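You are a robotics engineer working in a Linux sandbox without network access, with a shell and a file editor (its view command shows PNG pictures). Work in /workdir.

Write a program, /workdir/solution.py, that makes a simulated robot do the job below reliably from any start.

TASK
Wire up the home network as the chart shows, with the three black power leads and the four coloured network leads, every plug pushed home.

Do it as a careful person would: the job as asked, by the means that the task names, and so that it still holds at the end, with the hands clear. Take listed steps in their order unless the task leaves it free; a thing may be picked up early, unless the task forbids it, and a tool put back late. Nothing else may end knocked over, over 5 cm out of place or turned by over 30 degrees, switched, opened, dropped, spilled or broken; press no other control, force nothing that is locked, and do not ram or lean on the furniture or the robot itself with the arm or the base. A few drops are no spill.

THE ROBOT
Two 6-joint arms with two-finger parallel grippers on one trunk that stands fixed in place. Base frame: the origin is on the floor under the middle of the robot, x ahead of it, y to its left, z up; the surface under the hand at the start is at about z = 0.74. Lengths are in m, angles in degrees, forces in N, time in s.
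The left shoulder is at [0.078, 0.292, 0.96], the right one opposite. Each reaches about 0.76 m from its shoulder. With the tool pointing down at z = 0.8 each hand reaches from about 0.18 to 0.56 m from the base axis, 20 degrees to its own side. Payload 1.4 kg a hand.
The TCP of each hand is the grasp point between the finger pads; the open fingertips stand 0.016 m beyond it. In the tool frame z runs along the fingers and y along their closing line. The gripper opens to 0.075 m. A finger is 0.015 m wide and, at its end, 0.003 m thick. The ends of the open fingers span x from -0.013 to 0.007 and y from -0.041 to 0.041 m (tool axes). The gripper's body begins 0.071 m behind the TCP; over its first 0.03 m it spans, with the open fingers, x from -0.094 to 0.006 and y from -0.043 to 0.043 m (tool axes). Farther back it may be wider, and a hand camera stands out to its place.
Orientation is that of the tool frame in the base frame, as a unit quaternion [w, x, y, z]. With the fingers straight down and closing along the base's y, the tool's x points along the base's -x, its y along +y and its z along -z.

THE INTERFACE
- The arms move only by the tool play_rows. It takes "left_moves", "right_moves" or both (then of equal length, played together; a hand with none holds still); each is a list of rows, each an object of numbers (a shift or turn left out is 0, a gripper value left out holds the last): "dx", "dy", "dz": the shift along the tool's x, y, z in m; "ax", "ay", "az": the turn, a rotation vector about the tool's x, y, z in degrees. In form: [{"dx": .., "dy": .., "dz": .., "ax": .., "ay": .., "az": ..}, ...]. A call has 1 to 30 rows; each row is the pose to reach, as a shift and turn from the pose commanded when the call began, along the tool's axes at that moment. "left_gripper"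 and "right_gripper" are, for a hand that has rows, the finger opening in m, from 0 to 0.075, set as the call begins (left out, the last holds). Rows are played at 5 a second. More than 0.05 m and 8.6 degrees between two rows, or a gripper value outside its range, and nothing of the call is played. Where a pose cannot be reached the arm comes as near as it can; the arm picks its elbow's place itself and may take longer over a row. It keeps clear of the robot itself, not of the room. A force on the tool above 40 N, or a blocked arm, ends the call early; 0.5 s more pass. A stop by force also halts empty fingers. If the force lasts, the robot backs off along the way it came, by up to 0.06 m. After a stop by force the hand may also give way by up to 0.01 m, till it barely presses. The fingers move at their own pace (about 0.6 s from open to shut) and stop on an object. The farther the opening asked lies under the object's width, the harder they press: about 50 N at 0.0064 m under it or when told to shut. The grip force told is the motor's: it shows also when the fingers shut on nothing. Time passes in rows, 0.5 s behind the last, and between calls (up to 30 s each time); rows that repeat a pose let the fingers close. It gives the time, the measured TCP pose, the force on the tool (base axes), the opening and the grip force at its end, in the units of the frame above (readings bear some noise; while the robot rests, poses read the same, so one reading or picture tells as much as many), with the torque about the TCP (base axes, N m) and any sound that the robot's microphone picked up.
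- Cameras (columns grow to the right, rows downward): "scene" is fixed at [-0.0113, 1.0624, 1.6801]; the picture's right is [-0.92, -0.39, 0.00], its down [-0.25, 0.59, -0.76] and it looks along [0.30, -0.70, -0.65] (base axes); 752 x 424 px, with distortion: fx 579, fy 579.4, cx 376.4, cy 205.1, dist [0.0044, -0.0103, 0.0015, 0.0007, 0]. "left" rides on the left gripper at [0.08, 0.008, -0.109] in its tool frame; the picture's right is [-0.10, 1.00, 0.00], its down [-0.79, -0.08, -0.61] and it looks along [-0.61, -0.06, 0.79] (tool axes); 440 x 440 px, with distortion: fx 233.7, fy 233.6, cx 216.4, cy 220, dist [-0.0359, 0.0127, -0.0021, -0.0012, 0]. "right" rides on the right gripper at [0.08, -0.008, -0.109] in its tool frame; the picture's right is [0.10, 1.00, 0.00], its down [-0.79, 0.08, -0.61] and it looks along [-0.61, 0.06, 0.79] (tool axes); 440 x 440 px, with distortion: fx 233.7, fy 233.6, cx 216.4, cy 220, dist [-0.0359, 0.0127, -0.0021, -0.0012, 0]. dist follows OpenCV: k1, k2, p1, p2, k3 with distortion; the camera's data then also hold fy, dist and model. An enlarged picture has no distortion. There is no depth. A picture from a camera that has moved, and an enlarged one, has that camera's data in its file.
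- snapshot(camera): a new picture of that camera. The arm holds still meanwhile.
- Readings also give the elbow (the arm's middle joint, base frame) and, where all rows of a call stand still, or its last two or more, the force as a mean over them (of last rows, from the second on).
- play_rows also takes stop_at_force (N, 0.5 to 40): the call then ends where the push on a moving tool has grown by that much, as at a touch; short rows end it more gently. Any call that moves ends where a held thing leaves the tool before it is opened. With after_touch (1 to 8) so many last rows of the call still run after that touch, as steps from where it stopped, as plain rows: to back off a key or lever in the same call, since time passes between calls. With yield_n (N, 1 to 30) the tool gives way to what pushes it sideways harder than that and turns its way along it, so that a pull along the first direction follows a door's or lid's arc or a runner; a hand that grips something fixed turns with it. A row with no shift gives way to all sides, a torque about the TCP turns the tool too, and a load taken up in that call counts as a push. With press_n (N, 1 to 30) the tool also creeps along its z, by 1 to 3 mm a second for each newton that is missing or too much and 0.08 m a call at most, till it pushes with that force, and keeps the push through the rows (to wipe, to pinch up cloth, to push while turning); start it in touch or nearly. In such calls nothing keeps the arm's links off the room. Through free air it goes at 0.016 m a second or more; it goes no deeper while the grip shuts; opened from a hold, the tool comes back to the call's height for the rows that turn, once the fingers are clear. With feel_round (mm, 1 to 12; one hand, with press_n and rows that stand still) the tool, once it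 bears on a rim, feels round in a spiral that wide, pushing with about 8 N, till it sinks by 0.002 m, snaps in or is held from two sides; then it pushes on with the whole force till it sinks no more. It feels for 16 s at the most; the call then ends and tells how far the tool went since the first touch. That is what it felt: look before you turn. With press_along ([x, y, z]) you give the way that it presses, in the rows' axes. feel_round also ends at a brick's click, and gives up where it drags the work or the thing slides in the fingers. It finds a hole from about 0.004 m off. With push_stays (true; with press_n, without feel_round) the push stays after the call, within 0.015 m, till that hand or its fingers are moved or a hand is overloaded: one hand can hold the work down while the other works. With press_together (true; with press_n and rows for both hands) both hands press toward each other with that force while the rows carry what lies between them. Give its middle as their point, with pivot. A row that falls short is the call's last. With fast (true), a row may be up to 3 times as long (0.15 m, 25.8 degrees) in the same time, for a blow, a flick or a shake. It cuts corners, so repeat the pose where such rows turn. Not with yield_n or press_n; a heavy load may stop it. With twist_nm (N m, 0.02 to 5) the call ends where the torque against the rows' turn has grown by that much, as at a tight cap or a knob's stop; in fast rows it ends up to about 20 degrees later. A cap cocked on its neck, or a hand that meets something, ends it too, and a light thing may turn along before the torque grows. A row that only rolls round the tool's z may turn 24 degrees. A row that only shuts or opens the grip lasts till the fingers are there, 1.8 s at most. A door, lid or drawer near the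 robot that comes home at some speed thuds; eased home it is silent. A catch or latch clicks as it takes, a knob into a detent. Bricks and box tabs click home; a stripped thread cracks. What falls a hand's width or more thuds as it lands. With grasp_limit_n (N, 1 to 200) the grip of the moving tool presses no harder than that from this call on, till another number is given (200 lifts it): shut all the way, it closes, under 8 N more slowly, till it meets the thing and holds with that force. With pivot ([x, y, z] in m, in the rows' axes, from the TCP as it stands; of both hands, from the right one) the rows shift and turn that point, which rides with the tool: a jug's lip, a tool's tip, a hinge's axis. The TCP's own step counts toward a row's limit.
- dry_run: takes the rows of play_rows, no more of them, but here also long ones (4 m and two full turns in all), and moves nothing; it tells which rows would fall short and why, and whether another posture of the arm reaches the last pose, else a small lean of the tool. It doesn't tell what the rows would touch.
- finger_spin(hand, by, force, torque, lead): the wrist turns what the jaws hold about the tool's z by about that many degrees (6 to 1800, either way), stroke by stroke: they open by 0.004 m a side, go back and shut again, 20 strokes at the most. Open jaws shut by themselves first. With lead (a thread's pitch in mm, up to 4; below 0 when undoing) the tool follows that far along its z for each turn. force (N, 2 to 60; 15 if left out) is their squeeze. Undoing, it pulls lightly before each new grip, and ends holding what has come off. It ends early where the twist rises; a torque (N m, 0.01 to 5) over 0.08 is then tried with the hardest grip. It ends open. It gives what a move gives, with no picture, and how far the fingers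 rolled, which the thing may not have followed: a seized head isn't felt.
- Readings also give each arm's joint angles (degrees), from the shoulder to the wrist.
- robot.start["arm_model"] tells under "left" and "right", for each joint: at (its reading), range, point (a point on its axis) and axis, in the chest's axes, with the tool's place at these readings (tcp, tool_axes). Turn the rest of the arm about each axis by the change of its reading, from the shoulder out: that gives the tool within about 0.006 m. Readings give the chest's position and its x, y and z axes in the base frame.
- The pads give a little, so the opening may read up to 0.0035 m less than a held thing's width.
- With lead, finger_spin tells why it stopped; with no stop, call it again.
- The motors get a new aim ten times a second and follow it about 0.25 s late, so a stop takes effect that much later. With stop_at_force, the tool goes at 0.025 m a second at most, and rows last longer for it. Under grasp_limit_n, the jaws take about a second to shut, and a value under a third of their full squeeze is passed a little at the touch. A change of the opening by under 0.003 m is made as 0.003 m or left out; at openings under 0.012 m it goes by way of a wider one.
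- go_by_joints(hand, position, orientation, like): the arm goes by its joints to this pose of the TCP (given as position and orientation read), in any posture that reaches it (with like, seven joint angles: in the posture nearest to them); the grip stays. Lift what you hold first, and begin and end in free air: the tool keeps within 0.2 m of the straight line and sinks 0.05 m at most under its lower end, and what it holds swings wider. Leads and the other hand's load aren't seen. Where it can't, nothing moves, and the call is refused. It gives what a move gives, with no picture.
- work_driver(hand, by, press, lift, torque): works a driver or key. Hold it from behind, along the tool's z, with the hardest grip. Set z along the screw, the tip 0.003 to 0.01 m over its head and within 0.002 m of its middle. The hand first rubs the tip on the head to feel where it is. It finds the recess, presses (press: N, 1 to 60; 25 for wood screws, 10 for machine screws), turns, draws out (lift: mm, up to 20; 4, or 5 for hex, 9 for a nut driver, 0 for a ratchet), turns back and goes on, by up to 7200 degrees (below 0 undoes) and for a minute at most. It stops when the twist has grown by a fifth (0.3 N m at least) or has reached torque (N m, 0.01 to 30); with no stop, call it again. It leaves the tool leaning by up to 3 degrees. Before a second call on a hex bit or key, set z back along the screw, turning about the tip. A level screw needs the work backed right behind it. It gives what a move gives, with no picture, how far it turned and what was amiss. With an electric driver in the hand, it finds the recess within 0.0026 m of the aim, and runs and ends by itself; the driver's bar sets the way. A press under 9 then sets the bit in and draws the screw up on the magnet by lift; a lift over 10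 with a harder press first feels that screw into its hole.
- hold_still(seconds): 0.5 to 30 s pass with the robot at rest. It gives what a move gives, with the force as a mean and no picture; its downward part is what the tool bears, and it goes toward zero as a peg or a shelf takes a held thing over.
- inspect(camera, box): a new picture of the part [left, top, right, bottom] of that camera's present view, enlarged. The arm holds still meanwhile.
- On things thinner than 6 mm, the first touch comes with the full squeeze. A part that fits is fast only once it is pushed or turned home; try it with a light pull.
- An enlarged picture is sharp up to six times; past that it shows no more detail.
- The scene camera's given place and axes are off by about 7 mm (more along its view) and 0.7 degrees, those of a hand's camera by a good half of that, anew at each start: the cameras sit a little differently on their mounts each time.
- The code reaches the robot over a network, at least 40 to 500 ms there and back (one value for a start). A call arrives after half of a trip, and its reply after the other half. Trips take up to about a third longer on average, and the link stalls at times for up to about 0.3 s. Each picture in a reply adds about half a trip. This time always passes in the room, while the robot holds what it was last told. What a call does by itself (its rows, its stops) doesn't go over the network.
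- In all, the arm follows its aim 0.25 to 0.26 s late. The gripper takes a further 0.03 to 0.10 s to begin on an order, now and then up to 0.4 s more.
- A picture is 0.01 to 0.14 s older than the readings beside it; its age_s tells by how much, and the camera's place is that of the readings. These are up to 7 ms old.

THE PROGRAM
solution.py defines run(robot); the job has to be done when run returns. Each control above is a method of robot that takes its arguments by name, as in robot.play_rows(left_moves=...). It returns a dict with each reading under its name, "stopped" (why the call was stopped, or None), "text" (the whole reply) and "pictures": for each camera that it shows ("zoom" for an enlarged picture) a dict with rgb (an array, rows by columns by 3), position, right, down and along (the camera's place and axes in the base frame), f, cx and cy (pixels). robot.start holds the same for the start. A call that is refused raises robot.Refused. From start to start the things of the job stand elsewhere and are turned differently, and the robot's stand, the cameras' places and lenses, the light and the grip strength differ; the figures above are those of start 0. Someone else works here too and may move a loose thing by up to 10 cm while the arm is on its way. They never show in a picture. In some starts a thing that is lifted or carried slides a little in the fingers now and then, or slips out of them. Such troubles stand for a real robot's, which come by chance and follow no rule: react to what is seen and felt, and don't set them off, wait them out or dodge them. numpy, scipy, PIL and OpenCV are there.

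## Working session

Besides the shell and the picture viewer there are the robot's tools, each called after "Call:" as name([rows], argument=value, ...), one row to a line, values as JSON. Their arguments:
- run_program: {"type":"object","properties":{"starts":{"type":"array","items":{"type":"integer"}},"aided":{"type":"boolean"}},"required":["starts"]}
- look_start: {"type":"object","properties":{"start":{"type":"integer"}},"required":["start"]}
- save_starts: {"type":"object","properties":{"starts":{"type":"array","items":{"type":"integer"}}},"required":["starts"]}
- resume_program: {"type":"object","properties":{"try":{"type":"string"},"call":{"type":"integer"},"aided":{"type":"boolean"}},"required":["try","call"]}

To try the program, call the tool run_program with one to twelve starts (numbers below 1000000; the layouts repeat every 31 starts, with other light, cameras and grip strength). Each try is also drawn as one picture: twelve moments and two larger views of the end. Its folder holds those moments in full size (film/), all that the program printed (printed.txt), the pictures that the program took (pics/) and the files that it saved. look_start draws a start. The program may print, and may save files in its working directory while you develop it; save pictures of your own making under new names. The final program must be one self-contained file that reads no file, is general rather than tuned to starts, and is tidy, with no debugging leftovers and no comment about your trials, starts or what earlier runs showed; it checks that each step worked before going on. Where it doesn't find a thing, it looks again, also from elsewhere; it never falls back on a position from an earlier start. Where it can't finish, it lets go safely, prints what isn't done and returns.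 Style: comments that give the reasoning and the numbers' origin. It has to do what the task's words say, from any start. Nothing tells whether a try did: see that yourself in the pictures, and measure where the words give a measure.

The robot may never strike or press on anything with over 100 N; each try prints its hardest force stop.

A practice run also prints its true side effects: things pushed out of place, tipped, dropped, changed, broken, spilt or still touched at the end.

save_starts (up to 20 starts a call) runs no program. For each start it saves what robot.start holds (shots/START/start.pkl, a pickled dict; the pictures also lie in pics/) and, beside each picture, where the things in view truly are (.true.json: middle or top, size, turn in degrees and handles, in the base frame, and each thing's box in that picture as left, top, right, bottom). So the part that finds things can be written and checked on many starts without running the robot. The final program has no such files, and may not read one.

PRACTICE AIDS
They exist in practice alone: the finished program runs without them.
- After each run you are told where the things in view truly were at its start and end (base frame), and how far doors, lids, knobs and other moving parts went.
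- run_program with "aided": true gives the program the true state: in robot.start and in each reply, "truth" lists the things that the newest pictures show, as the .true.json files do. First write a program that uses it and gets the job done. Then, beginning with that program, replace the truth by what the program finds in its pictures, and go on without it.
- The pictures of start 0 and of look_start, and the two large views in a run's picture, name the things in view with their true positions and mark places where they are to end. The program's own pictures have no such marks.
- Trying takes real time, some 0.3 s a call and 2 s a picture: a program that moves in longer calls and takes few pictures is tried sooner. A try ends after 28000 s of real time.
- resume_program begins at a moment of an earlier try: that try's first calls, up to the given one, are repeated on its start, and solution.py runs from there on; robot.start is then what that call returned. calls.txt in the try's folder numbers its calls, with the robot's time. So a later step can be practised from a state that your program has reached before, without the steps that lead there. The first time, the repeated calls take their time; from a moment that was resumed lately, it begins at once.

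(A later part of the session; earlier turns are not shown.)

```bash
cd /workdir; cat dev/p.py dev/k.py dev/h.py
```

```text
from r import *

HUES = {"red": np.array([1, -0.5, -0.5]), "yellow": np.array([0.5, 0.5, -1]), "green": np.array([-0.6, 1, -0.4]),
        "blue": np.array([-0.9, -0.1, 1]), "black": -LIGHT}

def block(x0, x1, half_y, half_z, bevel=0):
    half, middle = np.array([(x1 - x0) / 2, half_y, half_z]), np.array([(x0 + x1) / 2, 0, 0])
    signs = np.array([(a, b, c) for a in (-1, 1) for b in (-1, 1) for c in (-1, 1)])
    return MM * np.vstack([middle + signs * (half - bevel * (1 - axis)) for axis in np.eye(3)])

def cone(x0, x1, r0, r1):
    a = np.arange(16) * np.pi / 8
    return MM * np.vstack([np.c_[np.full(16, x), r * np.cos(a), r * np.sin(a)] for x, r in ((x0, r0), (x1, r1))])

NET0 = np.array([23.5, 7, 6, 2.3, 11.7, 4.6, 3.05, 13, 5.5, 4.0])
PWR0 = np.array([23.5, 6, 6, 2.3, 11.7, 4.6, 3.05, 9, 2.5, 2.5])
def plug_parts(colour, m=None):
    if m is None: m = PWR0 if colour == "black" else NET0
    nose = cone(0, m[7], m[8], m[8]) if colour == "black" else block(0, m[7], m[8], m[9])
    return [cone(-m[0] - m[4], -m[0], m[6], m[5]), block(-m[0], 0, m[1], m[2], m[3]), nose]

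def inside(polygon, pixels, margin=0.0):
    """Whether pixels lie in a convex polygon (in the order that cv2.convexHull gives), by more than margin."""
    run = unit(np.roll(polygon, -1, 0) - polygon)
    offset = pixels[:, None] - polygon
    return ((run[:, 0] * offset[..., 1] - run[:, 1] * offset[..., 0]) > margin).all(1)

def outline(parts, picture, T, spacing):
    """For each convex part: samples of its silhouette (vertex indices, fraction), and its polygon."""
    result = []
    for part in parts:
        pixels = picture.project(apply(T, part))
        hull = cv2.convexHull(pixels.astype(np.float32), returnPoints=False).ravel()
        a, b = hull, np.roll(hull, -1)
        ends = np.cumsum(np.linalg.norm(pixels[b] - pixels[a], axis=1))
        at = np.arange(spacing / 2, ends[-1], spacing)
        k = np.searchsorted(ends, at)
        starts = np.r_[0, ends[:-1]]
        result.append((a[k], b[k], ((at - starts[k]) / (ends[k] - starts[k]))[:, None], pixels[hull]))
    return result

def plug_edges(colour, picture, T, spacing=2.5, m=None, keep=None):
    parts = plug_parts(colour, m)
    lines = outline(parts, picture, T, spacing)
    edges = Edges()
    from_front = inverse(T)[0, 3] > 0
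    for i, (part, (a, b, f, _)) in enumerate(zip(parts, lines)):
        point = part[a] + f * (part[b] - part[a])
        pixel = picture.project(apply(T, point))
        if i < 2:
            ok = ~inside(lines[1 - i][3], pixel, -0.7)
            if from_front: ok &= ~inside(lines[2][3], pixel, -0.7)
            if i == 0: ok &= part[a, 0] != part[b, 0]
            step, weight = HUES[colour], 1
        else:
            ok = ~inside(lines[1][3], pixel, -1.5)
            step, weight = (-LIGHT if colour == "black" else LIGHT), 0.3
        edges += Edges.of(point[ok], unit(part[b] - part[a])[ok], (part.mean(0) - point)[ok], step, weight)
        if keep is not None: keep.append((i, a[ok], b[ok], f[ok]))
    return edges

PLUG_MIDDLE = np.array([-12 * MM, 0, 0])

def fit_plug(picture, T, colour, spread, reach=0, turns=(0,)):
    """Plug to camera, from a guess T and its spread (turns about, then shifts along the plug's own axes)."""
    about, axes = apply(T, PLUG_MIDDLE), np.kron(np.eye(2), T[:3, :3])
    stiffness = 0.5 * axes @ np.diag(1 / np.asarray(spread) ** 2) @ axes.T
    scale = picture.focal[0] / np.linalg.norm(about) * MM
    guess, edges = T, plug_edges(colour, picture, T, max(2.5, scale))
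    if reach:
        best, pixel, inside = search(picture, edges, [nudge(T, np.r_[T[:3, 2] * a, 0, 0, 0], about) for a in turns], int(reach / MM * scale))
        if inside.any():
            J = jacobian(picture, apply(best, edges.point[inside]), about).reshape(-1, 6)
            shift = (pixel - edges.seen(picture, best)[0])[inside].ravel()
            guess = nudge(best, np.linalg.solve(J.T @ J + 30 * stiffness, J.T @ shift), about)
    for size in (1.5, 1.0, 0.6):
        edges = plug_edges(colour, picture, guess, max(2.5, 0.7 * scale))
        guess, hits, share, information = align([picture], edges, T, stiffness, about, [max(1.5, size * scale)] * 2, guess)
    return guess, share
from p import *

SIDES = ("left", "right")
JOINTS = [0, 1, 3, 4, 5, 6]

def twist_pose(twist):
    return pose(turn(twist[:3]), twist[3:])

def twist_between(T, start, about):
    change = T @ inverse(start)
    return np.r_[turn_of(change[:3, :3]), apply(change, about) - about]

def tool_pose(position, yaw=0.0, lean=0.0, roll=0.0):
    """The tool pointing down, then leaned so that the fingers point ahead, then turned about the vertical (degrees)."""
    return pose(Rotation.from_euler("ZXY", [yaw, roll, -lean], degrees=True).as_matrix() @ np.diag([-1.0, 1.0, -1.0]), position)

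def shifted(T, x=0.0, y=0.0, z=0.0):
    return pose(position=(x, y, z)) @ T

class Chain:
    def __init__(self, model, chest):
        self.at = np.radians(model["at"])[JOINTS]
        self.range = np.radians(model["range"])[JOINTS]
        self.points = np.array(model["point"])[JOINTS] + chest
        self.axes = unit(np.array(model["axis"])[JOINTS])
        self.tool = pose(Rotation.from_matrix(np.array(model["tool_axes"]).T).as_matrix(), np.array(model["tcp"]) + chest)

    def forward(self, q):
        T, points, axes = np.eye(4), [], []
        for point, axis, angle in zip(self.points, self.axes, q - self.at):
            points.append(apply(T, point))
            axes.append(T[:3, :3] @ axis)
            R = turn(axis * angle)
            T = T @ pose(R, point - R @ point)
        T, axes = T @ self.tool, np.array(axes)
        return T, np.vstack([axes.T, np.cross(axes, T[:3, 3] - points).T])

    def solve(self, target, q):
        """Joint angles near q that reach the target, and their least distance from a joint's end (negative if none do)."""
        for _ in range(40):
            T, J = self.forward(q)
            error = twist_between(target, T, T[:3, 3])
            if np.abs(error).max() < 1e-5:
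                return q, np.minimum(q - self.range[:, 0], self.range[:, 1] - q).min()
            step = np.linalg.solve(J.T @ J + 1e-5 * np.eye(6), J.T @ error)
            q = q + step / max(1, np.abs(step).max() / 0.4)
        return q, -1.0

class Belief:
    """Kalman filter: the rack's place (x, y, z, yaw) and per arm 6 joint offsets, 6 passing errors, 6 errors of the camera's mount."""
    PASSING = np.array([0.003] * 3 + [0.8 * MM] * 3)

    def __init__(self):
        arm = np.r_[[0.025] * 3, [0.045] * 3, self.PASSING, [0.006] * 3, 3 * MM, 3 * MM, 4.5 * MM]
        self.x = np.r_[0.52, 0.04, 0.74, np.zeros(37)]
        self.P = np.diag(np.r_[0.08, 0.1, 0.004, 0.1, arm, arm] ** 2)

    def rack(self, x=None):
        x = self.x if x is None else x
        return pose(turn([0, 0, x[3]]), x[:3])

    def fade(self, first, share):
        part = slice(first, first + 6)
        self.x[part] *= share
        self.P[part] *= share
        self.P[:, part] *= share
        self.P[part, part] += (1 - share ** 2) * np.diag(self.PASSING ** 2)

    def slope(self, model, about):
        T = model(self.x)
        return np.array([twist_between(model(self.x + 1e-6 * e), T, about) for e in np.eye(len(self.x))]).T * 1e6

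    def update(self, H, information, pull):
        gain = self.P @ H.T @ np.linalg.inv(np.eye(len(H)) + information @ H @ self.P @ H.T)
        self.x = self.x + gain @ pull
        self.P = self.P - gain @ information @ H @ self.P
        self.P = (self.P + self.P.T) / 2

    def observe(self, model, about, pictures, edges, reaches, guess=None, least=0.5):
        """Fits the edges, whose pose in the camera is model(x), and takes the fit in if it is a good one."""
        noise, floor = 0.5, np.diag([0.001 ** 2] * 3 + [(0.2 * MM) ** 2] * 3)
        T, H = model(self.x), self.slope(model, about)
        spread = H @ self.P @ H.T + floor
        stiffness = noise ** 2 * np.linalg.inv(4 * spread)
        fitted, hits, share, information = align(pictures, edges, T, stiffness, about, reaches, guess)
        twist = twist_between(fitted, T, about)
        surprise = twist @ np.linalg.solve(spread, twist)
        good = hits > 20 and share > least and surprise < 40
        if DEBUG: print(f"   observe hits {hits:.0f} share {share:.2f} surprise {surprise:.1f} {np.round(np.degrees(twist[:3]),2)} {np.round(twist[3:]*1e3,1)} {good}")
        if good:
            limit = np.linalg.inv(noise ** 2 * np.eye(6) + information @ floor)
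            self.update(H, limit @ information, limit @ (information + stiffness) @ twist)
        return good

DEBUG = True

class Arm:
    def __init__(self, robot, side, belief):
        self.robot, self.side, self.belief = robot, side, belief
        self.sign = 1 if side == "left" else -1
        self.first = 4 + 18 * SIDES.index(side)
        self.chain = Chain(robot.start["arm_model"][side], np.array(robot.start["chest position"]))
        self.reading = None
        self.read(robot.start)
        self.told_mount = inverse(self.reading) @ Picture(robot.start["pictures"][side]).reported

    def read(self, reply):
        w, x, y, z = reply[self.side + "_orientation"]
        reading = pose(Rotation.from_quat([x, y, z, w]).as_matrix(), reply[self.side + "_position"])
        if self.reading is not None:
            moved = twist_between(reading, self.reading, self.reading[:3, 3])
            self.belief.fade(self.first + 6, np.exp(-np.linalg.norm(moved[3:]) / 0.25 - np.linalg.norm(moved[:3]) / 0.8))
        self.reading, self.reply = reading, reply
        self.q = np.radians(reply[self.side + "_joint angles"])[JOINTS]
        self.gap, self.force = reply[self.side + "_finger_gap"], np.array(reply[self.side + "_force"])

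    def mount(self, x=None):
        x = self.belief.x if x is None else x
        return pose(position=x[self.first + 15:self.first + 18]) @ self.told_mount @ pose(turn(x[self.first + 12:self.first + 15]))

    def tool(self, x=None):
        """The tool's true pose in the rack's frame."""
        x = self.belief.x if x is None else x
        offsets, passing = x[self.first:self.first + 6], x[self.first + 6:self.first + 12]
        bend = self.chain.forward(self.q + offsets)[0] @ inverse(self.chain.forward(self.q)[0])
        return inverse(self.belief.rack(x)) @ bend @ self.reading @ twist_pose(passing)

    def camera(self, x=None):
        return self.tool(x) @ self.mount(x)

    def reading_for(self, target):
        """What the motors read when the tool truly stands at the target, and the room that the joints have left there."""
        offsets, passing = self.belief.x[self.first:self.first + 6], self.belief.x[self.first + 6:self.first + 12]
        true = self.belief.rack() @ target @ inverse(twist_pose(passing))
        q, room = self.chain.solve(true, self.q + offsets)
        return self.chain.forward(q - offsets)[0] @ inverse(self.chain.forward(q)[0]) @ true, room

    def play(self, poses, grip=None, **options):
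        """Plays poses that are given from the tool's present one."""
        rows = [dict(zip(("dx", "dy", "dz", "ax", "ay", "az"), map(float, np.r_[T[:3, 3], np.degrees(turn_of(T[:3, :3]))]))) for T in poses]
        if grip is not None:
            options[self.side + "_gripper"] = float(grip)
        reply = self.robot.play_rows(**{self.side + "_moves": rows}, **options)
        self.read(reply)
        return reply

    def go(self, *targets, step=0.035, rest=1, **options):
        poses, last = [], np.eye(4)
        for target in targets:
            goal = inverse(self.reading) @ self.reading_for(target)[0]
            rotation, shift = turn_of(last[:3, :3].T @ goal[:3, :3]), goal[:3, 3] - last[:3, 3]
            count = int(max(np.linalg.norm(shift) / step, np.linalg.norm(rotation) / 0.13)) + 1
            poses += [pose(last[:3, :3] @ turn(rotation * k / count), last[:3, 3] + shift * k / count) for k in range(1, count + 1)]
            last = goal
        poses += [last] * rest
        while len(poses) > 30:
            reply = self.play(poses[:30], **options)
            if reply["stopped"]:
                return reply
            poses = [inverse(poses[29]) @ T for T in poses[30:]]
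        return self.play(poses, **options)

    def miss(self, target, point=(0, 0, 0)):
        tool = self.tool()
        return twist_between(tool, target, apply(target, point))

    def snapshot(self, margin=2 * MM):
        picture = Picture(self.robot.snapshot(camera=self.side)["pictures"][self.side])
        self.wide = picture
        self.reading = picture.reported @ inverse(self.told_mount)
        if margin: mask_hand(picture, self.mount(), self.gap, margin)
        return picture

    def zoom(self, point, half, margin=1 * MM):
        """An enlarged picture round a point of the rack's frame, about half (m) to each side of it."""
        local = apply(inverse(self.camera()), point)
        size = self.wide.free.shape[0]
        reach = int(np.clip(half / np.linalg.norm(local) * self.wide.focal[0], size / 12, size / 2 - 1))
        x, y = np.clip(np.round(self.wide.project(local)), reach, size - reach)
        picture = Picture(self.robot.inspect(camera=self.side, box=[int(x - reach), int(y - reach), int(x + reach), int(y + reach)])["pictures"]["zoom"])
        if margin: mask_hand(picture, self.mount(), self.gap, margin)
        return picture

    def see_fingers(self):
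        pictures = [self.snapshot(0)]
        edges, model = finger_edges(self.gap), lambda x: inverse(self.mount(x))
        T = model(self.belief.x)
        about = T[:3, 3]
        best, _, _ = found = search(pictures[0], edges, [nudge(T, np.r_[0, 0, 0, about * k], about) for k in np.arange(-3, 4) * 0.02], 16)
        shift = (found[1] - edges.seen(pictures[0], best)[0]).mean(0) / pictures[0].focal * best[2, 3]
        guess = nudge(best, np.r_[0, 0, 0, shift, 0], about)
        pictures.append(self.zoom(apply(self.tool(), [0, 0, -0.008]), 0.052, 0))
        guess = align(pictures[:1], edges, T, np.diag([1 / 0.007 ** 2] * 3 + [1 / 0.004 ** 2] * 3), about, [3, 2], guess)[0]
        return self.belief.observe(model, about, pictures, edges, [3, 2, 1.5, 1.5], guess, 0.6)

    def see_rack(self, pictures, edges=RACK, guess=None, reaches=(3, 2.5, 2, 1.5), least=0.45):
        model = lambda x: inverse(self.camera(x))
        T = model(self.belief.x)
        about = apply(T, [0, np.clip(self.camera()[1, 3], -0.3, 0.3), PORT_Z])
        return self.belief.observe(model, about, pictures, edges, reaches, guess, least)
"""Development harness: logs every call, simple absolute moves."""
import numpy as np, time, os, sys, pickle, json, cv2
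from scipy.spatial.transform import Rotation as Rot
def q2R(q): return Rot.from_quat([q[1],q[2],q[3],q[0]]).as_matrix()
DOWN=np.diag([-1.,1.,-1.])
def toolR(yaw,pitch=0.,roll=0.):
    return Rot.from_euler('ZXY',[yaw,roll,-pitch],degrees=True).as_matrix()@DOWN
class Logged:
    def __init__(s,robot):
        s._r=robot; s.Refused=robot.Refused; s.start=robot.start; s._f=open('log.pkl','wb'); s._seen=set(os.listdir('pics')) if os.path.isdir('pics') else set(); s.n=0
        s._dump('start',{},robot.start,sorted(s._seen))
    def _dump(s,name,kw,r,files):
        r=dict(r)
        if r.get('pictures'):
            P={}
            for c,p in r['pictures'].items():
                p={k:v for k,v in p.items() if k!='rgb'}
                f=[x for x in files if x.endswith(c+'.png')]
                p['file']=f[-1] if f else None
                P[c]=p
            r['pictures']=P
        pickle.dump((name,kw,r),s._f); s._f.flush()
    def __getattr__(s,name):
        def call(**kw):
            try: r=getattr(s._r,name)(**kw)
            except s.Refused as e:
                s._dump(name,kw,{'refused':str(e)},[]); raise
            s.n+=1
            now=set(os.listdir('pics')); new=sorted(now-s._seen); s._seen=now
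            s._dump(name,kw,r,new); return r
        return call
def load(run,rgb=True):
    L=[]
    with open(f'{run}/log.pkl','rb') as f:
        while True:
            try: L.append(pickle.load(f))
            except EOFError: break
    if rgb:
        for n,kw,r in L:
            for c,p in (r.get('pictures') or {}).items():
                if p['file']: p['rgb']=cv2.imread(f"{run}/pics/{p['file']}")[...,::-1].copy()
    return L
class Arms:
    def __init__(s,robot):
        s.r=robot; st=robot.start; s.last=st
        s.cmd={h:(np.array(st[h+'_position']),q2R(st[h+'_orientation'])) for h in ('left','right')}
    def move(s,h,p,R=None,step=0.03,hold=0,show=True,**kw):
        p0,R0=s.cmd[h]
        if R is None: R=R0
        d=R0.T@(np.array(p)-p0); rv=Rot.from_matrix(R0.T@R).as_rotvec(degrees=True)
        n=int(max(np.ceil(np.linalg.norm(d)/step),np.ceil(np.linalg.norm(rv)/7),1))
        rows=[dict(zip(('dx','dy','dz','ax','ay','az'),map(float,np.r_[d,rv]*(k+1)/n))) for k in range(n)]
        rows+=[rows[-1]]*hold
        if 'grip' in kw: kw[h+'_gripper']=kw.pop('grip')
        r=s.r.play_rows(**{h+'_moves':rows},**kw); s.last=r
        s.cmd[h]=(np.array(p,float),R)
        if show: s.show(h,r,'move')
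        return r
    def show(s,h,r,tag=''):
        p,R=s.cmd[h]
        e=np.array(r[h+'_position'])-p; er=Rot.from_matrix(q2R(r[h+'_orientation'])@R.T).as_rotvec(degrees=True)
        extra=[l for l in r['text'].split('\n') if not l.startswith(('left_','right_','clock','chest')) and 'joints allow' not in l]
        print(f"#{getattr(s.r,'n','')} t{r['clock']} {tag} {h} cmd {np.round(p,4)} err {np.round(e*1e3,1)} {np.round(er,1)} F {r[h+'_force']} gap {r[h+'_finger_gap']} {r[h+'_finger_force']} {r['stopped']} {extra}")
class _P(pickle.Pickler):
    def persistent_id(s,o): return 'robot' if isinstance(o,Logged) else None
def checkpoint(robot,obj,tag=''):
    with open(f'ck_{robot.n:04d}.pkl','wb') as f: _P(f).dump(obj)
    print('checkpoint',robot.n,tag)
def restore(robot,run,n):
    class U(pickle.Unpickler):
        def persistent_load(s,i): return robot
    if robot is not None: robot.n=n
    return U(open(f'/workdir/runs/{run}/ck_{n:04d}.pkl','rb')).load()
```

```bash
cd /workdir; cat dev/s.py dev/e2.py dev/e3.py dev/e4.py dev/e5.py dev/t12.py dev/t13.py
```

```text
from k import *

TABLE_EDGE = -0.262
COLOURS = ("red", "yellow", "green", "blue", "black")
CABLE_LENGTH = 0.30
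BOOT_END = np.array([-35.2 * MM, 0, 0])

def ramp(value, low, high):
    return np.clip((value - low) / (high - low), 0, 1)

def box_corners(x0, x1, y0, y1, z0, z1):
    return np.array([(x, y, z) for x in (x0, x1) for y in (y0, y1) for z in (z0, z1)], float)

class View:
    """A picture with its camera's place in the rack's frame, sorted into the leads' colours."""

    def __init__(self, picture, camera):
        self.picture, self.camera = picture, camera
        height, width = picture.free.shape
        K = np.array([[picture.focal[0], 0, picture.centre[0]], [0, picture.focal[1], picture.centre[1]], [0, 0, 1]])
        self.matrix = (K @ inverse(camera)[:3]).astype(np.float32)
        grid = np.dstack([*np.meshgrid(np.arange(width), np.arange(height)), np.ones((height, width))]) @ np.linalg.inv(K).T
        source = picture.project(grid)
        log, free = sample(picture.log, source), picture.sees(source)
        rays = grid @ camera[:3, :3].T
        ground = camera[:3, 3] - rays * (camera[2, 3] / np.minimum(rays[..., 2:], -0.05))
        def covered(corners):
            mask = np.zeros((height, width), np.uint8)
            cv2.fillConvexPoly(mask, cv2.convexHull(np.clip(self.pixels(corners), -5000, 5000).round().astype(np.int32)), 1)
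            return mask > 0
        board = covered(box_corners(BOARD_X - MM, 0.1, -BOARD_Y, BOARD_Y, -MM, BOARD_Z + MM))
        dark = {name: covered(box_corners(-MM, 0.1, (DEVICES[name][1] - 11) * MM, (DEVICES[name][0] + 11) * MM, BOARD_Z - MM, TOP_Z + MM))
                for name in ("router", "switch")}
        table = free & (ground[..., 0] > TABLE_EDGE) & (ground[..., 0] < 0) & (np.abs(ground[..., 1]) < 0.45)
        light = log.mean(2)
        chroma = log - light[..., None]
        chroma = chroma - (np.median(chroma[table], 0) if table.any() else 0)
        strength = np.linalg.norm(chroma, axis=2)
        shares = {}
        for colour in COLOURS[:4]:
            along = chroma @ unit(HUES[colour] - HUES[colour].mean())
            behind = 0.42 * (board if colour == "yellow" else dark["switch"] if colour == "blue" else 0)
            shares[colour] = ramp(along - behind, 0.12, 0.42) * ramp(along / (strength + 1e-6), 0.8, 0.92)
        coloured = np.max(list(shares.values()), 0)
        size = 2 * int(0.012 * picture.focal[0] / max(camera[2, 3], 0.15)) + 1
        ambient = cv2.morphologyEx(light, cv2.MORPH_CLOSE, cv2.getStructuringElement(cv2.MORPH_ELLIPSE, (size, size)))
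        shares["black"] = ramp(ambient - light, 0.15, 0.5) * ramp(strength, 0.3, 0.15)
        self.maps = {}
        for colour, share in shares.items():
            hidden = np.clip(np.maximum(coloured, shares["black"] * 0.7) - share, 0, 1)
            weight = free * (1 - 0.85 * hidden)
            if colour == "black":
                weight = weight * (ground[..., 0] > TABLE_EDGE + 3 * MM) * ~(dark["router"] | dark["switch"] | board)
            self.maps[colour] = np.dstack([(2 * share - 1) * weight, weight]).astype(np.float32)

    def __getstate__(self): return (self.picture, self.camera)  #DEV
    def __setstate__(self, state): self.__init__(*state)  #DEV

    def pixels(self, points):
        seen = np.asarray(points, np.float32) @ self.matrix[:, :3].T + self.matrix[:, 3]
        return seen[..., :2] / np.maximum(seen[..., 2:], 0.01)

    def weight(self, point):
        return min(1.0, (0.3 / np.linalg.norm(point - self.camera[:3, 3])) ** 3) * (sample(self.maps["red"], self.pixels(point[None]))[0, 1] > 0)

def evidence(views, colour, points):
    """From -1 (bare in the views that see the point) to 1 (of that colour in all of them)."""
    total = sum(sample(view.maps[colour], view.pixels(points)) for view in views)
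    return total[..., 0] / (total[..., 1] + 0.5)

def nearest_views(views, points, count):
    return sorted(views, key=lambda view: -sum(view.weight(point) for point in np.atleast_2d(points)))[:count]

def heading(yaw, pitch):
    return np.stack([np.cos(yaw) * np.cos(pitch), np.sin(yaw) * np.cos(pitch), np.sin(pitch)], -1)

def plug_pose(middle, yaw, pitch=0.0, roll=0.0):
    rotation = Rotation.from_euler("ZYX", [yaw, -pitch, roll]).as_matrix()
    return pose(rotation, middle - rotation @ PLUG_MIDDLE)

def plug_angles(plug):
    yaw, pitch, roll = Rotation.from_matrix(plug[:3, :3]).as_euler("ZYX")
    return yaw, -pitch, roll

# Spots along and across a plug's outline, from the body's middle, and whether they are of its colour.
TEMPLATE = np.array([(x, y, 1) for x in (8.5, 4, 0, -4, -8.5) for y in (-4.2, 0, 4.2)] + [(x, 0, 1) for x in (-14, -18, -22, -26, -30)]
                    + [(x, y, -1) for x in (8, 0, -8) for y in (-10.5, 10.5)] + [(x, y, -1) for x in (-21, -28) for y in (-6.5, 6.5)]
                    + [(x, y, -1) for x in (19, 23) for y in (-5.5, 5.5)] + [(28, 0, -1), (32, 0, -1)])

def plug_likeness(views, colour, states):
    """States hold the body's middle, yaw and pitch."""
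    axis = heading(states[:, 3], states[:, 4])
    total = 0
    for view in views:
        across = unit(np.cross(axis, states[:, :3] - view.camera[:3, 3]))
        points = states[:, None, :3] + MM * (TEMPLATE[:, :1] * axis[:, None] + TEMPLATE[:, 1:2] * across[:, None])
        total = total + sample(view.maps[colour], view.pixels(points))
    value = total[..., 0] / (total[..., 1] + 0.5)
    return np.where(TEMPLATE[:, 2] > 0, value, -0.7 * value).mean(1)

def find_plugs(views, colour, y_range=(-0.5, 0.5)):
    """Likely loose plugs of that colour, the best first, as (likeness, pose)."""
    x, y, z = np.arange(-0.29, 0.0, 0.003), np.arange(*y_range, 0.003), MM * np.array([6, 11, 17, 24, 32, 41, 51])
    grid = np.stack(np.meshgrid(x, y, z, indexing="ij"), -1).astype(np.float32)
    volume = cv2.GaussianBlur(evidence(views, colour, grid), (0, 0), 1.1) - 2 * z.astype(np.float32)
    top, level = volume.max(2), volume.argmax(2)
    peaks = np.argwhere((top == cv2.dilate(top, np.ones((5, 5)))) & (top > 0))
    rng, found = np.random.default_rng(0), []
    for i, j in sorted(peaks, key=lambda at: -top[tuple(at)])[:24]:
        middle = grid[i, j, level[i, j]].astype(float)
        near = nearest_views(views, middle, 5)
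        states = np.c_[np.tile(middle, (720, 1)), np.linspace(-np.pi, np.pi, 720), np.zeros(720)]
        for spread in (1, 0.7, 0.5, 0.3, 0.15):
            states[1:] += spread * rng.normal(size=(len(states) - 1, 5)) * [3 * MM, 3 * MM, 3 * MM, 0.12, 0.15]
            states[:, 2] = np.maximum(states[:, 2], 6 * MM + 12 * MM * np.abs(states[:, 4]))
            score = plug_likeness(near, colour, states) - 2 * (states[:, 2] - 6 * MM) - 0.05 * np.abs(states[:, 4])
            states = np.repeat(states[np.argsort(-score)[:12]], 20, 0)
        found.append((score.max(), states[0]))
    plugs = []
    for score, state in sorted(found, key=lambda f: -f[0]):
        if score > 0.2 and all(np.linalg.norm(state[:3] - apply(other, PLUG_MIDDLE)) > 0.011 for _, other in plugs):
            plugs.append((score, plug_pose(state[:3], state[3], state[4])))
    return plugs

def trace(views, colour, plug, others):
    """Follows the cable from a plug. Gives, for each of the other plugs, the score and course of the best way into it."""
    step, width = 0.006, 500
    yaw, pitch, _ = plug_angles(plug)
    bends = np.radians([(a, b) for a in (0, -4, 4, -9, 9, -16, 16, -26, 26) for b in (0, -7, 7, -16, 16)])
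    strain = (bends ** 2).sum(1) * 2.5
    at, angles, score = apply(plug, BOOT_END)[None], np.array([[yaw + np.pi, -pitch]]), np.zeros(1)
    history, best = [(at, None)], [(-np.inf, None)] * len(others)
    for count in range(1, round(CABLE_LENGTH / step) + 3):
        parent = np.repeat(np.arange(len(at)), len(bends))
        angles = (angles[:, None] + bends).reshape(-1, 2)
        at = at[parent] + step * heading(*angles.T)
        grounded = (at[:, 2] < 2 * MM) & (at[:, 0] > TABLE_EDGE)
        at[grounded, 2], angles[grounded, 1] = 2 * MM, 0
        score = score[parent] + evidence(views, colour, at) - np.tile(strain, len(score)) - 3 * np.abs(at[:, 2] - 2 * MM)
        order = np.argsort(-score)[:6 * width]
        cells = np.round(np.c_[at[order] / [0.003, 0.003, 0.004], angles[order] / [0.2, 0.35]]).astype(int) @ [1, 409, 409 ** 2, 409 ** 3, 409 ** 4]
        keep = order[np.sort(np.unique(cells, return_index=True)[1])[:width]]
        at, angles, score = at[keep], angles[keep], score[keep]
        history.append((at, parent[keep]))
        if count * step < CABLE_LENGTH - 0.03:
            continue
        for k, other in enumerate(others):
            gap = np.linalg.norm(at - apply(other, BOOT_END), axis=1)
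            total = (score + 0.6 * (CABLE_LENGTH / step - count) - (gap / 0.005) ** 1.3 - 6 * (1 - heading(*angles.T) @ other[:3, 0])
                     - ((count * step + gap - CABLE_LENGTH) / 0.012) ** 2)
            if total.max() > best[k][0]:
                index, course = total.argmax(), []
                for points, parents in history[::-1]:
                    course.append(points[index])
                    index = parents[index] if parents is not None else 0
                best[k] = (total.max(), np.array(course[::-1]))
    return [(total / (CABLE_LENGTH / step), course) for total, course in best]
from h import Logged, checkpoint, restore
from e1 import *
import k as K
def save(name,im): cv2.imwrite(name,im[...,::-1])
def say(a,tag,t=None):
    r=a.reply; extra=[l for l in r['text'].split('\n') if not l.startswith(('left_','right_','clock','chest')) and 'joints allow' not in l]
    print(f"#{a.robot.n} {tag} tcp {np.round(a.tool()[:3,3]*1e3,1)}", '' if t is None else f"miss {np.round(a.miss(t)[3:]*1e3,1)} {np.round(np.degrees(a.miss(t)[:3]),1)}", 'F',a.force,'gap',a.gap,r[a.side+'_finger_force'],r['stopped'],extra)
def settle(a,t,tol=(1.0,0.6,0.6),tries=6):
    for i in range(tries):
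        m=a.miss(t)
        if (abs(m[3:])<np.array(tol)*MM).all(): return i
        T=a.tool(); a.go(nudge(T,-0.6*m,T[:3,3]))
    return -1
def flat(x,y,yaw): return pose(turn([0,0,yaw]),[x,y,6*MM])
GRIP=tool_pose([-20*MM,0,12.6*MM],0,35)
def fmt(T): return f"{np.round(T[:3,3]*1e3,1)} {np.round(Rotation.from_matrix(T[:3,:3]).as_euler('ZYX',degrees=True),1)}"
def look_plug(a,colour,plug,spread,reach,turns=(0,),tag='',rack=True):
    p=a.snapshot()
    if rack: a.see_rack([p])
    z=a.zoom(apply(plug,PLUG_MIDDLE),0.04); C=a.camera()
    T,share=fit_plug(z,inverse(C)@plug,colour,spread,reach,turns)
    save(f'dbg_{a.robot.n:03d}.png',draw(z,[(plug_edges(colour,z,T),T,(255,255,255)),(RACK,inverse(C),(255,0,255)),(finger_edges(a.gap),inverse(a.mount()),(0,255,255))],1))
    print(f'#{a.robot.n} plug',tag,fmt(C@T),'in hand',fmt(GRIP@inverse(a.tool())@C@T),round(share,2)); return C@T
def side_view(a,b,tag):
    im=a.robot.snapshot(camera='scene')['pictures']['scene']; p=Picture(im); px=p.project(apply(inverse(p.reported)@a.belief.rack()@a.tool(),[0,0,0.016]))
    x,y=np.round(px).astype(int); save(f'scn_{a.robot.n:03d}.png',a.robot.inspect(camera='scene',box=[int(x-60),int(y-40),int(x+60),int(y+40)])['pictures']['zoom']['rgb'])
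def run(robot):
    robot=Logged(robot); K.DEBUG=False; B,arms=survey(robot); K.DEBUG=True
    checkpoint(robot,(B,arms)); a,b=arms
    a.go(tool_pose([-0.1,0.38,0.08],0,35),grip=0.03); a.see_rack([a.snapshot()])
    t=tool_pose([-0.1,0.38,0.026],0,35); a.go(t); settle(a,t); say(a,'above',t)
    for i in range(12):
        a.play([pose(position=a.tool()[:3,:3].T@[0,0,-1.2*MM])]*3); say(a,'down')
    a.go(tool_pose([-0.1,0.38,0.06],0,35))
    c=apply(inverse(B.rack()),[0.426,0.309,0.746]); yaw=np.radians(4); plug=flat(c[0]+0.0053,c[1],yaw)
    a.go(shifted(plug@GRIP,z=0.03))
    plug=look_plug(a,'red',plug,[0.02,0.02,0.15,5*MM,5*MM,0.7*MM],8*MM,(-0.1,0,0.1))
    plug=flat(*plug[:2,3],np.arctan2(plug[1,0],plug[0,0])); t=plug@GRIP
    a.go(shifted(t,z=0.012)); print(settle(a,shifted(t,z=0.012))); a.go(t); say(a,'down',t); print(settle(a,t)); say(a,'down',t)
    plug=look_plug(a,'red',plug,[0.02,0.02,0.05,2*MM,2*MM,0.7*MM],3*MM); side_view(a,b,'')
    a.play([np.eye(4)]*4,grip=0); say(a,'shut',t)
    plug=look_plug(a,'red',plug,[0.02,0.02,0.05,2*MM,2*MM,0.7*MM],3*MM); held=inverse(a.tool())@plug
    a.go(shifted(t,z=0.04)); say(a,'up')
    plug=look_plug(a,'red',a.tool()@held,[0.02,0.05,0.02,2*MM,1*MM,2*MM],3*MM); side_view(a,b,''); held=inverse(a.tool())@plug
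    port=pose(position=[0,PORTS['modem LAN'],PORT_Z])
    a.go(shifted(port,x=-0.035,z=0.01)@inverse(held))
    plug=look_plug(a,'red',a.tool()@held,[0.02,0.05,0.02,2*MM,1*MM,2*MM],3*MM); side_view(a,b,''); held=inverse(a.tool())@plug
    checkpoint(robot,(B,arms,held))
from e2 import *
import json
STIFF=np.array([350,350,350,20,20,20.])
def loaded(a,target,point,force):
    """pose to command, from the present one"""
    goal=a.reading_for(target)[0]; q,_=a.chain.solve(goal@inverse(a.reading)@a.chain.forward(a.q)[0],a.q); T,J=a.chain.forward(q)
    R=a.belief.rack()[:3,:3]; f=R@force; lever=T[:3,:3]@point
    dq=J.T@np.r_[np.cross(lever,f),f]/STIFF
    return goal@inverse(T)@a.chain.forward(q+dq)[0]
def run(robot):
    robot=Logged(robot); B,arms,held=restore(robot,'009_start5',93); a,b=arms; K.DEBUG=False
    port=pose(position=[0,PORTS['modem LAN'],PORT_Z])
    def where(tag):
        r=a.reply; extra=[l for l in r['text'].split('\n') if not l.startswith(('left_','right_','clock','chest','stops')) and 'joints allow' not in l]
        print(f'#{robot.n}',tag,fmt(inverse(port)@a.tool()@held),a.force,r['stopped'],extra)
    for dy,dz in((0,0),(1.5,0),(0,1.5),(0,-1.5),(-1.5,0)):
        t=shifted(port,-0.015,dy*MM,dz*MM)@inverse(held); settle(a,t); where(f'== {dy} {dz}')
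        cmd=a.reading_for(a.tool())[0]
        for x,f in((-8,0),(-5,4),(-2,8),(1,12),(3,16),(5,20),(6,24)):
            new=loaded(a,shifted(port,x*MM,dy*MM,dz*MM)@inverse(held),held[:3,3],np.array([f,0,0.]))
            a.play([inverse(cmd)@new]*3); cmd=new; where(f'{x} {f}')
            if 'snap' in a.reply['text']: break
        rows=[inverse(cmd)@loaded(a,shifted(port,x*MM,dy*MM,dz*MM)@inverse(held),held[:3,3],np.array([f,0,0.])) for x,f in((2,f*.6),(1,f*.3),(0,0),(0,0),(0,0))]
        a.play(rows); where('relax')
        for i in range(22):
            x=(a.tool()@held)[0,3]
            a.go(shifted(port,x-0.008,0,-1*MM)@inverse(held),rest=1)
            if x<-0.012: break
        held=inverse(a.tool())@look_plug(a,'red',a.tool()@held,[0.02,0.15,0.02,2*MM,1*MM,2*MM],3*MM)
from e2 import *
from e3 import loaded
def insert(a,colour,held,name):
    port=pose(position=[0,PORTS[name],PORT_Z]); nose=0.009 if colour=='black' else 0.013
    def where(tag):
        r=a.reply; extra=[l for l in r['text'].split('\n') if not l.startswith(('left_','right_','clock','chest','stops')) and 'joints allow' not in l]
        print(f'#{a.robot.n}',tag,fmt(inverse(port)@a.tool()@held),a.force,r['stopped'],extra)
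    now=a.tool()@held; back=min(now[0,3],-0.06)
    a.go(pose(now[:3,:3],[back,now[1,3],0.06])@inverse(held),shifted(port,-0.06,0,0.015)@inverse(held),shifted(port,-0.03)@inverse(held))
    for attempt in range(4):
        t=shifted(port,-nose-0.004)@inverse(held); a.go(t)
        held=inverse(a.tool())@look_plug(a,colour,a.tool()@held,[0.02,0.1,0.02,2*MM,1*MM,2*MM],3*MM)
        t=shifted(port,-nose-0.002)@inverse(held); settle(a,t); where('==')
        cmd=a.reading_for(a.tool())[0]
        for x,f in((-nose/MM+5,0),(-nose/MM*.4,4),(-1,8),(1,12),(3,16),(5,20),(6,24)):
            new=loaded(a,shifted(port,x*MM)@inverse(held),held[:3,3],np.array([f,0,0.]))
            a.play([inverse(cmd)@new]*3); cmd=new; where(f'{x:.0f} {f}')
            snapped='heard' in a.reply['text']
            if snapped or (f==12 and (a.tool()@held)[0,3]<-nose+0.007): break
        a.play([inverse(cmd)@loaded(a,shifted(port,x*MM)@inverse(held),held[:3,3],np.array([f,0,0.])) for x,f in(((2,f*.6),(2,f*.3),(2,0),(2,0),(2,0)) if snapped else ((-2,f*.6),(-6,f*.3),(-12,0),(-17,0)))]); where('relax')
        if snapped: break
    a.play([np.eye(4)]*3,grip=0.024); T=a.tool(); a.go(shifted(T,-0.005,0,0.03),shifted(T,-0.04,0,0.06)); where('away')
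def pick(a,colour,plug):
    a.go(shifted(plug@GRIP,z=0.08),shifted(plug@GRIP,z=0.03),grip=0.028)
    plug=look_plug(a,colour,plug,[0.02,0.02,0.15,5*MM,5*MM,0.7*MM],8*MM,(-0.1,0,0.1))
    plug=flat(*plug[:2,3],np.arctan2(plug[1,0],plug[0,0])); t=plug@GRIP
    a.go(shifted(t,z=0.012)); a.go(t); settle(a,t,(1.5,1,0.6)); a.play([np.eye(4)]*4,grip=0); say(a,'shut',t)
    held=inverse(a.tool())@plug; a.go(shifted(t,z=0.03))
    return inverse(a.tool())@look_plug(a,colour,a.tool()@held,[0.02,0.05,0.02,2*MM,1*MM,2*MM],3*MM)
def views(a,y):
    for dy,x,lean in((0.05,-0.07,-10),(-0.05,-0.07,-10),(0,-0.13,15)):
        a.go(tool_pose([x,y+dy,0.13],0,lean),grip=0.075); a.see_rack([a.snapshot()]); checkpoint(a.robot,(a.camera(),a.mount(),a.gap))
    a.robot.snapshot(camera='scene')
def run(robot):
    robot=Logged(robot); B,arms,held=restore(robot,'009_start5',93); a,b=arms; K.DEBUG=False
    def true(x,y,yaw):
        c=apply(inverse(B.rack()),[x,y,0.746]); yaw=np.radians(yaw+90); return flat(c[0]+0.007*np.cos(yaw),c[1]+0.007*np.sin(yaw),yaw)
    insert(a,'red',held,'modem LAN'); views(a,0.26)
    insert(a,'black',pick(a,'black',true(0.413,0.046,-105)),'backup 12V'); views(a,0.04)
    insert(a,'black',pick(a,'black',true(0.443,0.203,-104)),'router 12V'); views(a,0.17)
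    a.go(tool_pose([-0.15,0,0.2],0,20)); park(a); a=b; a.go(tool_pose([-0.15,-0.1,0.2],0,20))
    insert(a,'yellow',pick(a,'yellow',true(0.389,-0.044,-89)),'switch 1'); views(a,-0.07)
    checkpoint(robot,(B,arms))
from h import Logged, checkpoint
from k import *
import k as K
np.set_printoptions(suppress=True,linewidth=170)
def base(a,*args): return inverse(a.belief.rack())@tool_pose(*args)
def run(robot):
    robot=Logged(robot); B=Belief(); arms=[Arm(robot,s,B) for s in SIDES]; K.DEBUG=False; ok=[]; views=[]
    for a in arms:
        a.go(shifted(a.tool(),z=max(0,0.98-a.reading[2,3])),base(a,[0.27,0.43*a.sign,0.98]))
    for a in arms:
        s=a.sign
        a.go(base(a,[0.33,0.2*s,0.97],0,25))
        p=a.snapshot(6*MM); T,sc=locate_rack(p); T=fit_rack(p,T)[0]
        ok.append(a.see_rack([p],guess=T))
        a.go(tool_pose([-0.17,0.33*s,0.10]))
        for gap in (0.075,0.045,0.02):
            a.play([np.eye(4)]*3,grip=gap); ok.append(a.see_fingers())
        for y,(x,z,yaw,lean) in zip(np.linspace(0.27*s,-B.x[1],5),((-0.12,0.09,0,35),(-0.08,0.07,-20,35),(-0.10,0.10,20,20),(-0.06,0.07,0,35),(-0.10,0.07,0,35))):
            a.go(tool_pose([x,y,z],yaw*s,lean)); p=a.snapshot()
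            ok.append(a.see_rack([p],guess=fit_rack(p,inverse(a.camera()),True)[0]))
        ys=np.linspace(0.01*s-B.x[1],0.36*s,int(abs(0.36*s+B.x[1])/0.08)+2)
        for i,y in enumerate(ys):
            a.go(tool_pose([-0.15,y,0.16],0,12) if i%2==0 else tool_pose([-0.24,y,0.2],0,-2),grip=0.075)
            p=a.snapshot(); ok.append(a.see_rack([p])); p.camera=a.camera(); views.append(p)
        a.go(base(a,[0.27,0.43*a.sign,0.98])); ok.append(2)
    checkpoint(robot,(B,arms,views)); print(''.join(str(int(o)) for o in ok),np.round(B.x[:4],3))
import sys,glob; sys.path[:0]=['/workdir/dev','/workdir']
from h import restore; from k import *; from mont import mont
def ortho(views,z=0.004,res=1.0):
    X,Y=np.meshgrid(np.arange(40,-380,-res)*MM,np.arange(480,-480,-res)*MM,indexing='ij'); P=np.dstack([X,Y,0*X+z]); out=np.zeros(X.shape+(3,),np.float32); best=np.full(X.shape,1e9)
    for p in views:
        L=apply(inverse(p.camera),P); px=p.project(L); d=np.linalg.norm(L,axis=2)+10*~p.sees(px)
        m=d<best; out[m]=sample(p.rgb,px)[m]; best[m]=d[m]
    return out.astype(np.uint8)
if __name__=='__main__':
    ims=[];labs=[]
    for d in sorted(glob.glob('runs/015_*')):
        n=int(glob.glob(d+'/ck_*')[0][-8:-4]); B,arms,views=restore(None,d[5:],n); ims.append(ortho(views)[...,::-1].copy()); labs.append(d)
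    mont(ims,2,'tmp/a.png',1,labs)
import sys,glob,time; sys.path[:0]=['/workdir/dev','/workdir']
from h import restore; from s import *; from mont import mont; from t12 import ortho
np.set_printoptions(suppress=True,linewidth=170,precision=2)
def px(P): return np.c_[480-np.atleast_2d(P)[:,1]*1e3,40-np.atleast_2d(P)[:,0]*1e3].round().astype(np.int32)
ims=[];labs=[]
for d in sorted(glob.glob('runs/015_*')):
    n=int(glob.glob(d+'/ck_*')[0][-8:-4]); B,arms,pics=restore(None,d[5:],n); im=ortho(pics)[...,::-1].copy()
    t=time.time(); views=[View(p,p.camera) for p in pics]; out=[]
    for c in COLOURS:
        P=find_plugs(views,c); out.append(f"{c} {' '.join(f'{s:.2f}' for s,_ in P)}")
        P=P[:7 if c=='black' else 2]
        for i,(s,T) in enumerate(P):
            a,b=px(apply(T,[[0,0,0],[-0.035,0,0]])); cv2.arrowedLine(im,tuple(b),tuple(a),(255,255,255),1)
            O=[o for _,o in P[:i]+P[i+1:]]
            if not O: continue
            R=trace(nearest_views(views,apply(T,[[0,0,0],[-0.15,0,0]]),6),c,T,O); R.sort(key=lambda r:-r[0])
            out[-1]+=' ['+' '.join(f'{r[0]:.2f}' for r in R[:2])+f' {len(R[0][1])}]'
            cv2.polylines(im,[px(R[0][1])],False,(255,0,255) if i%2 else (255,255,0),1)
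    print(d,round(time.time()-t,1),' | '.join(out)); ims.append(im); labs.append(d)
mont(ims,2,'tmp/a.png',1,labs)
```

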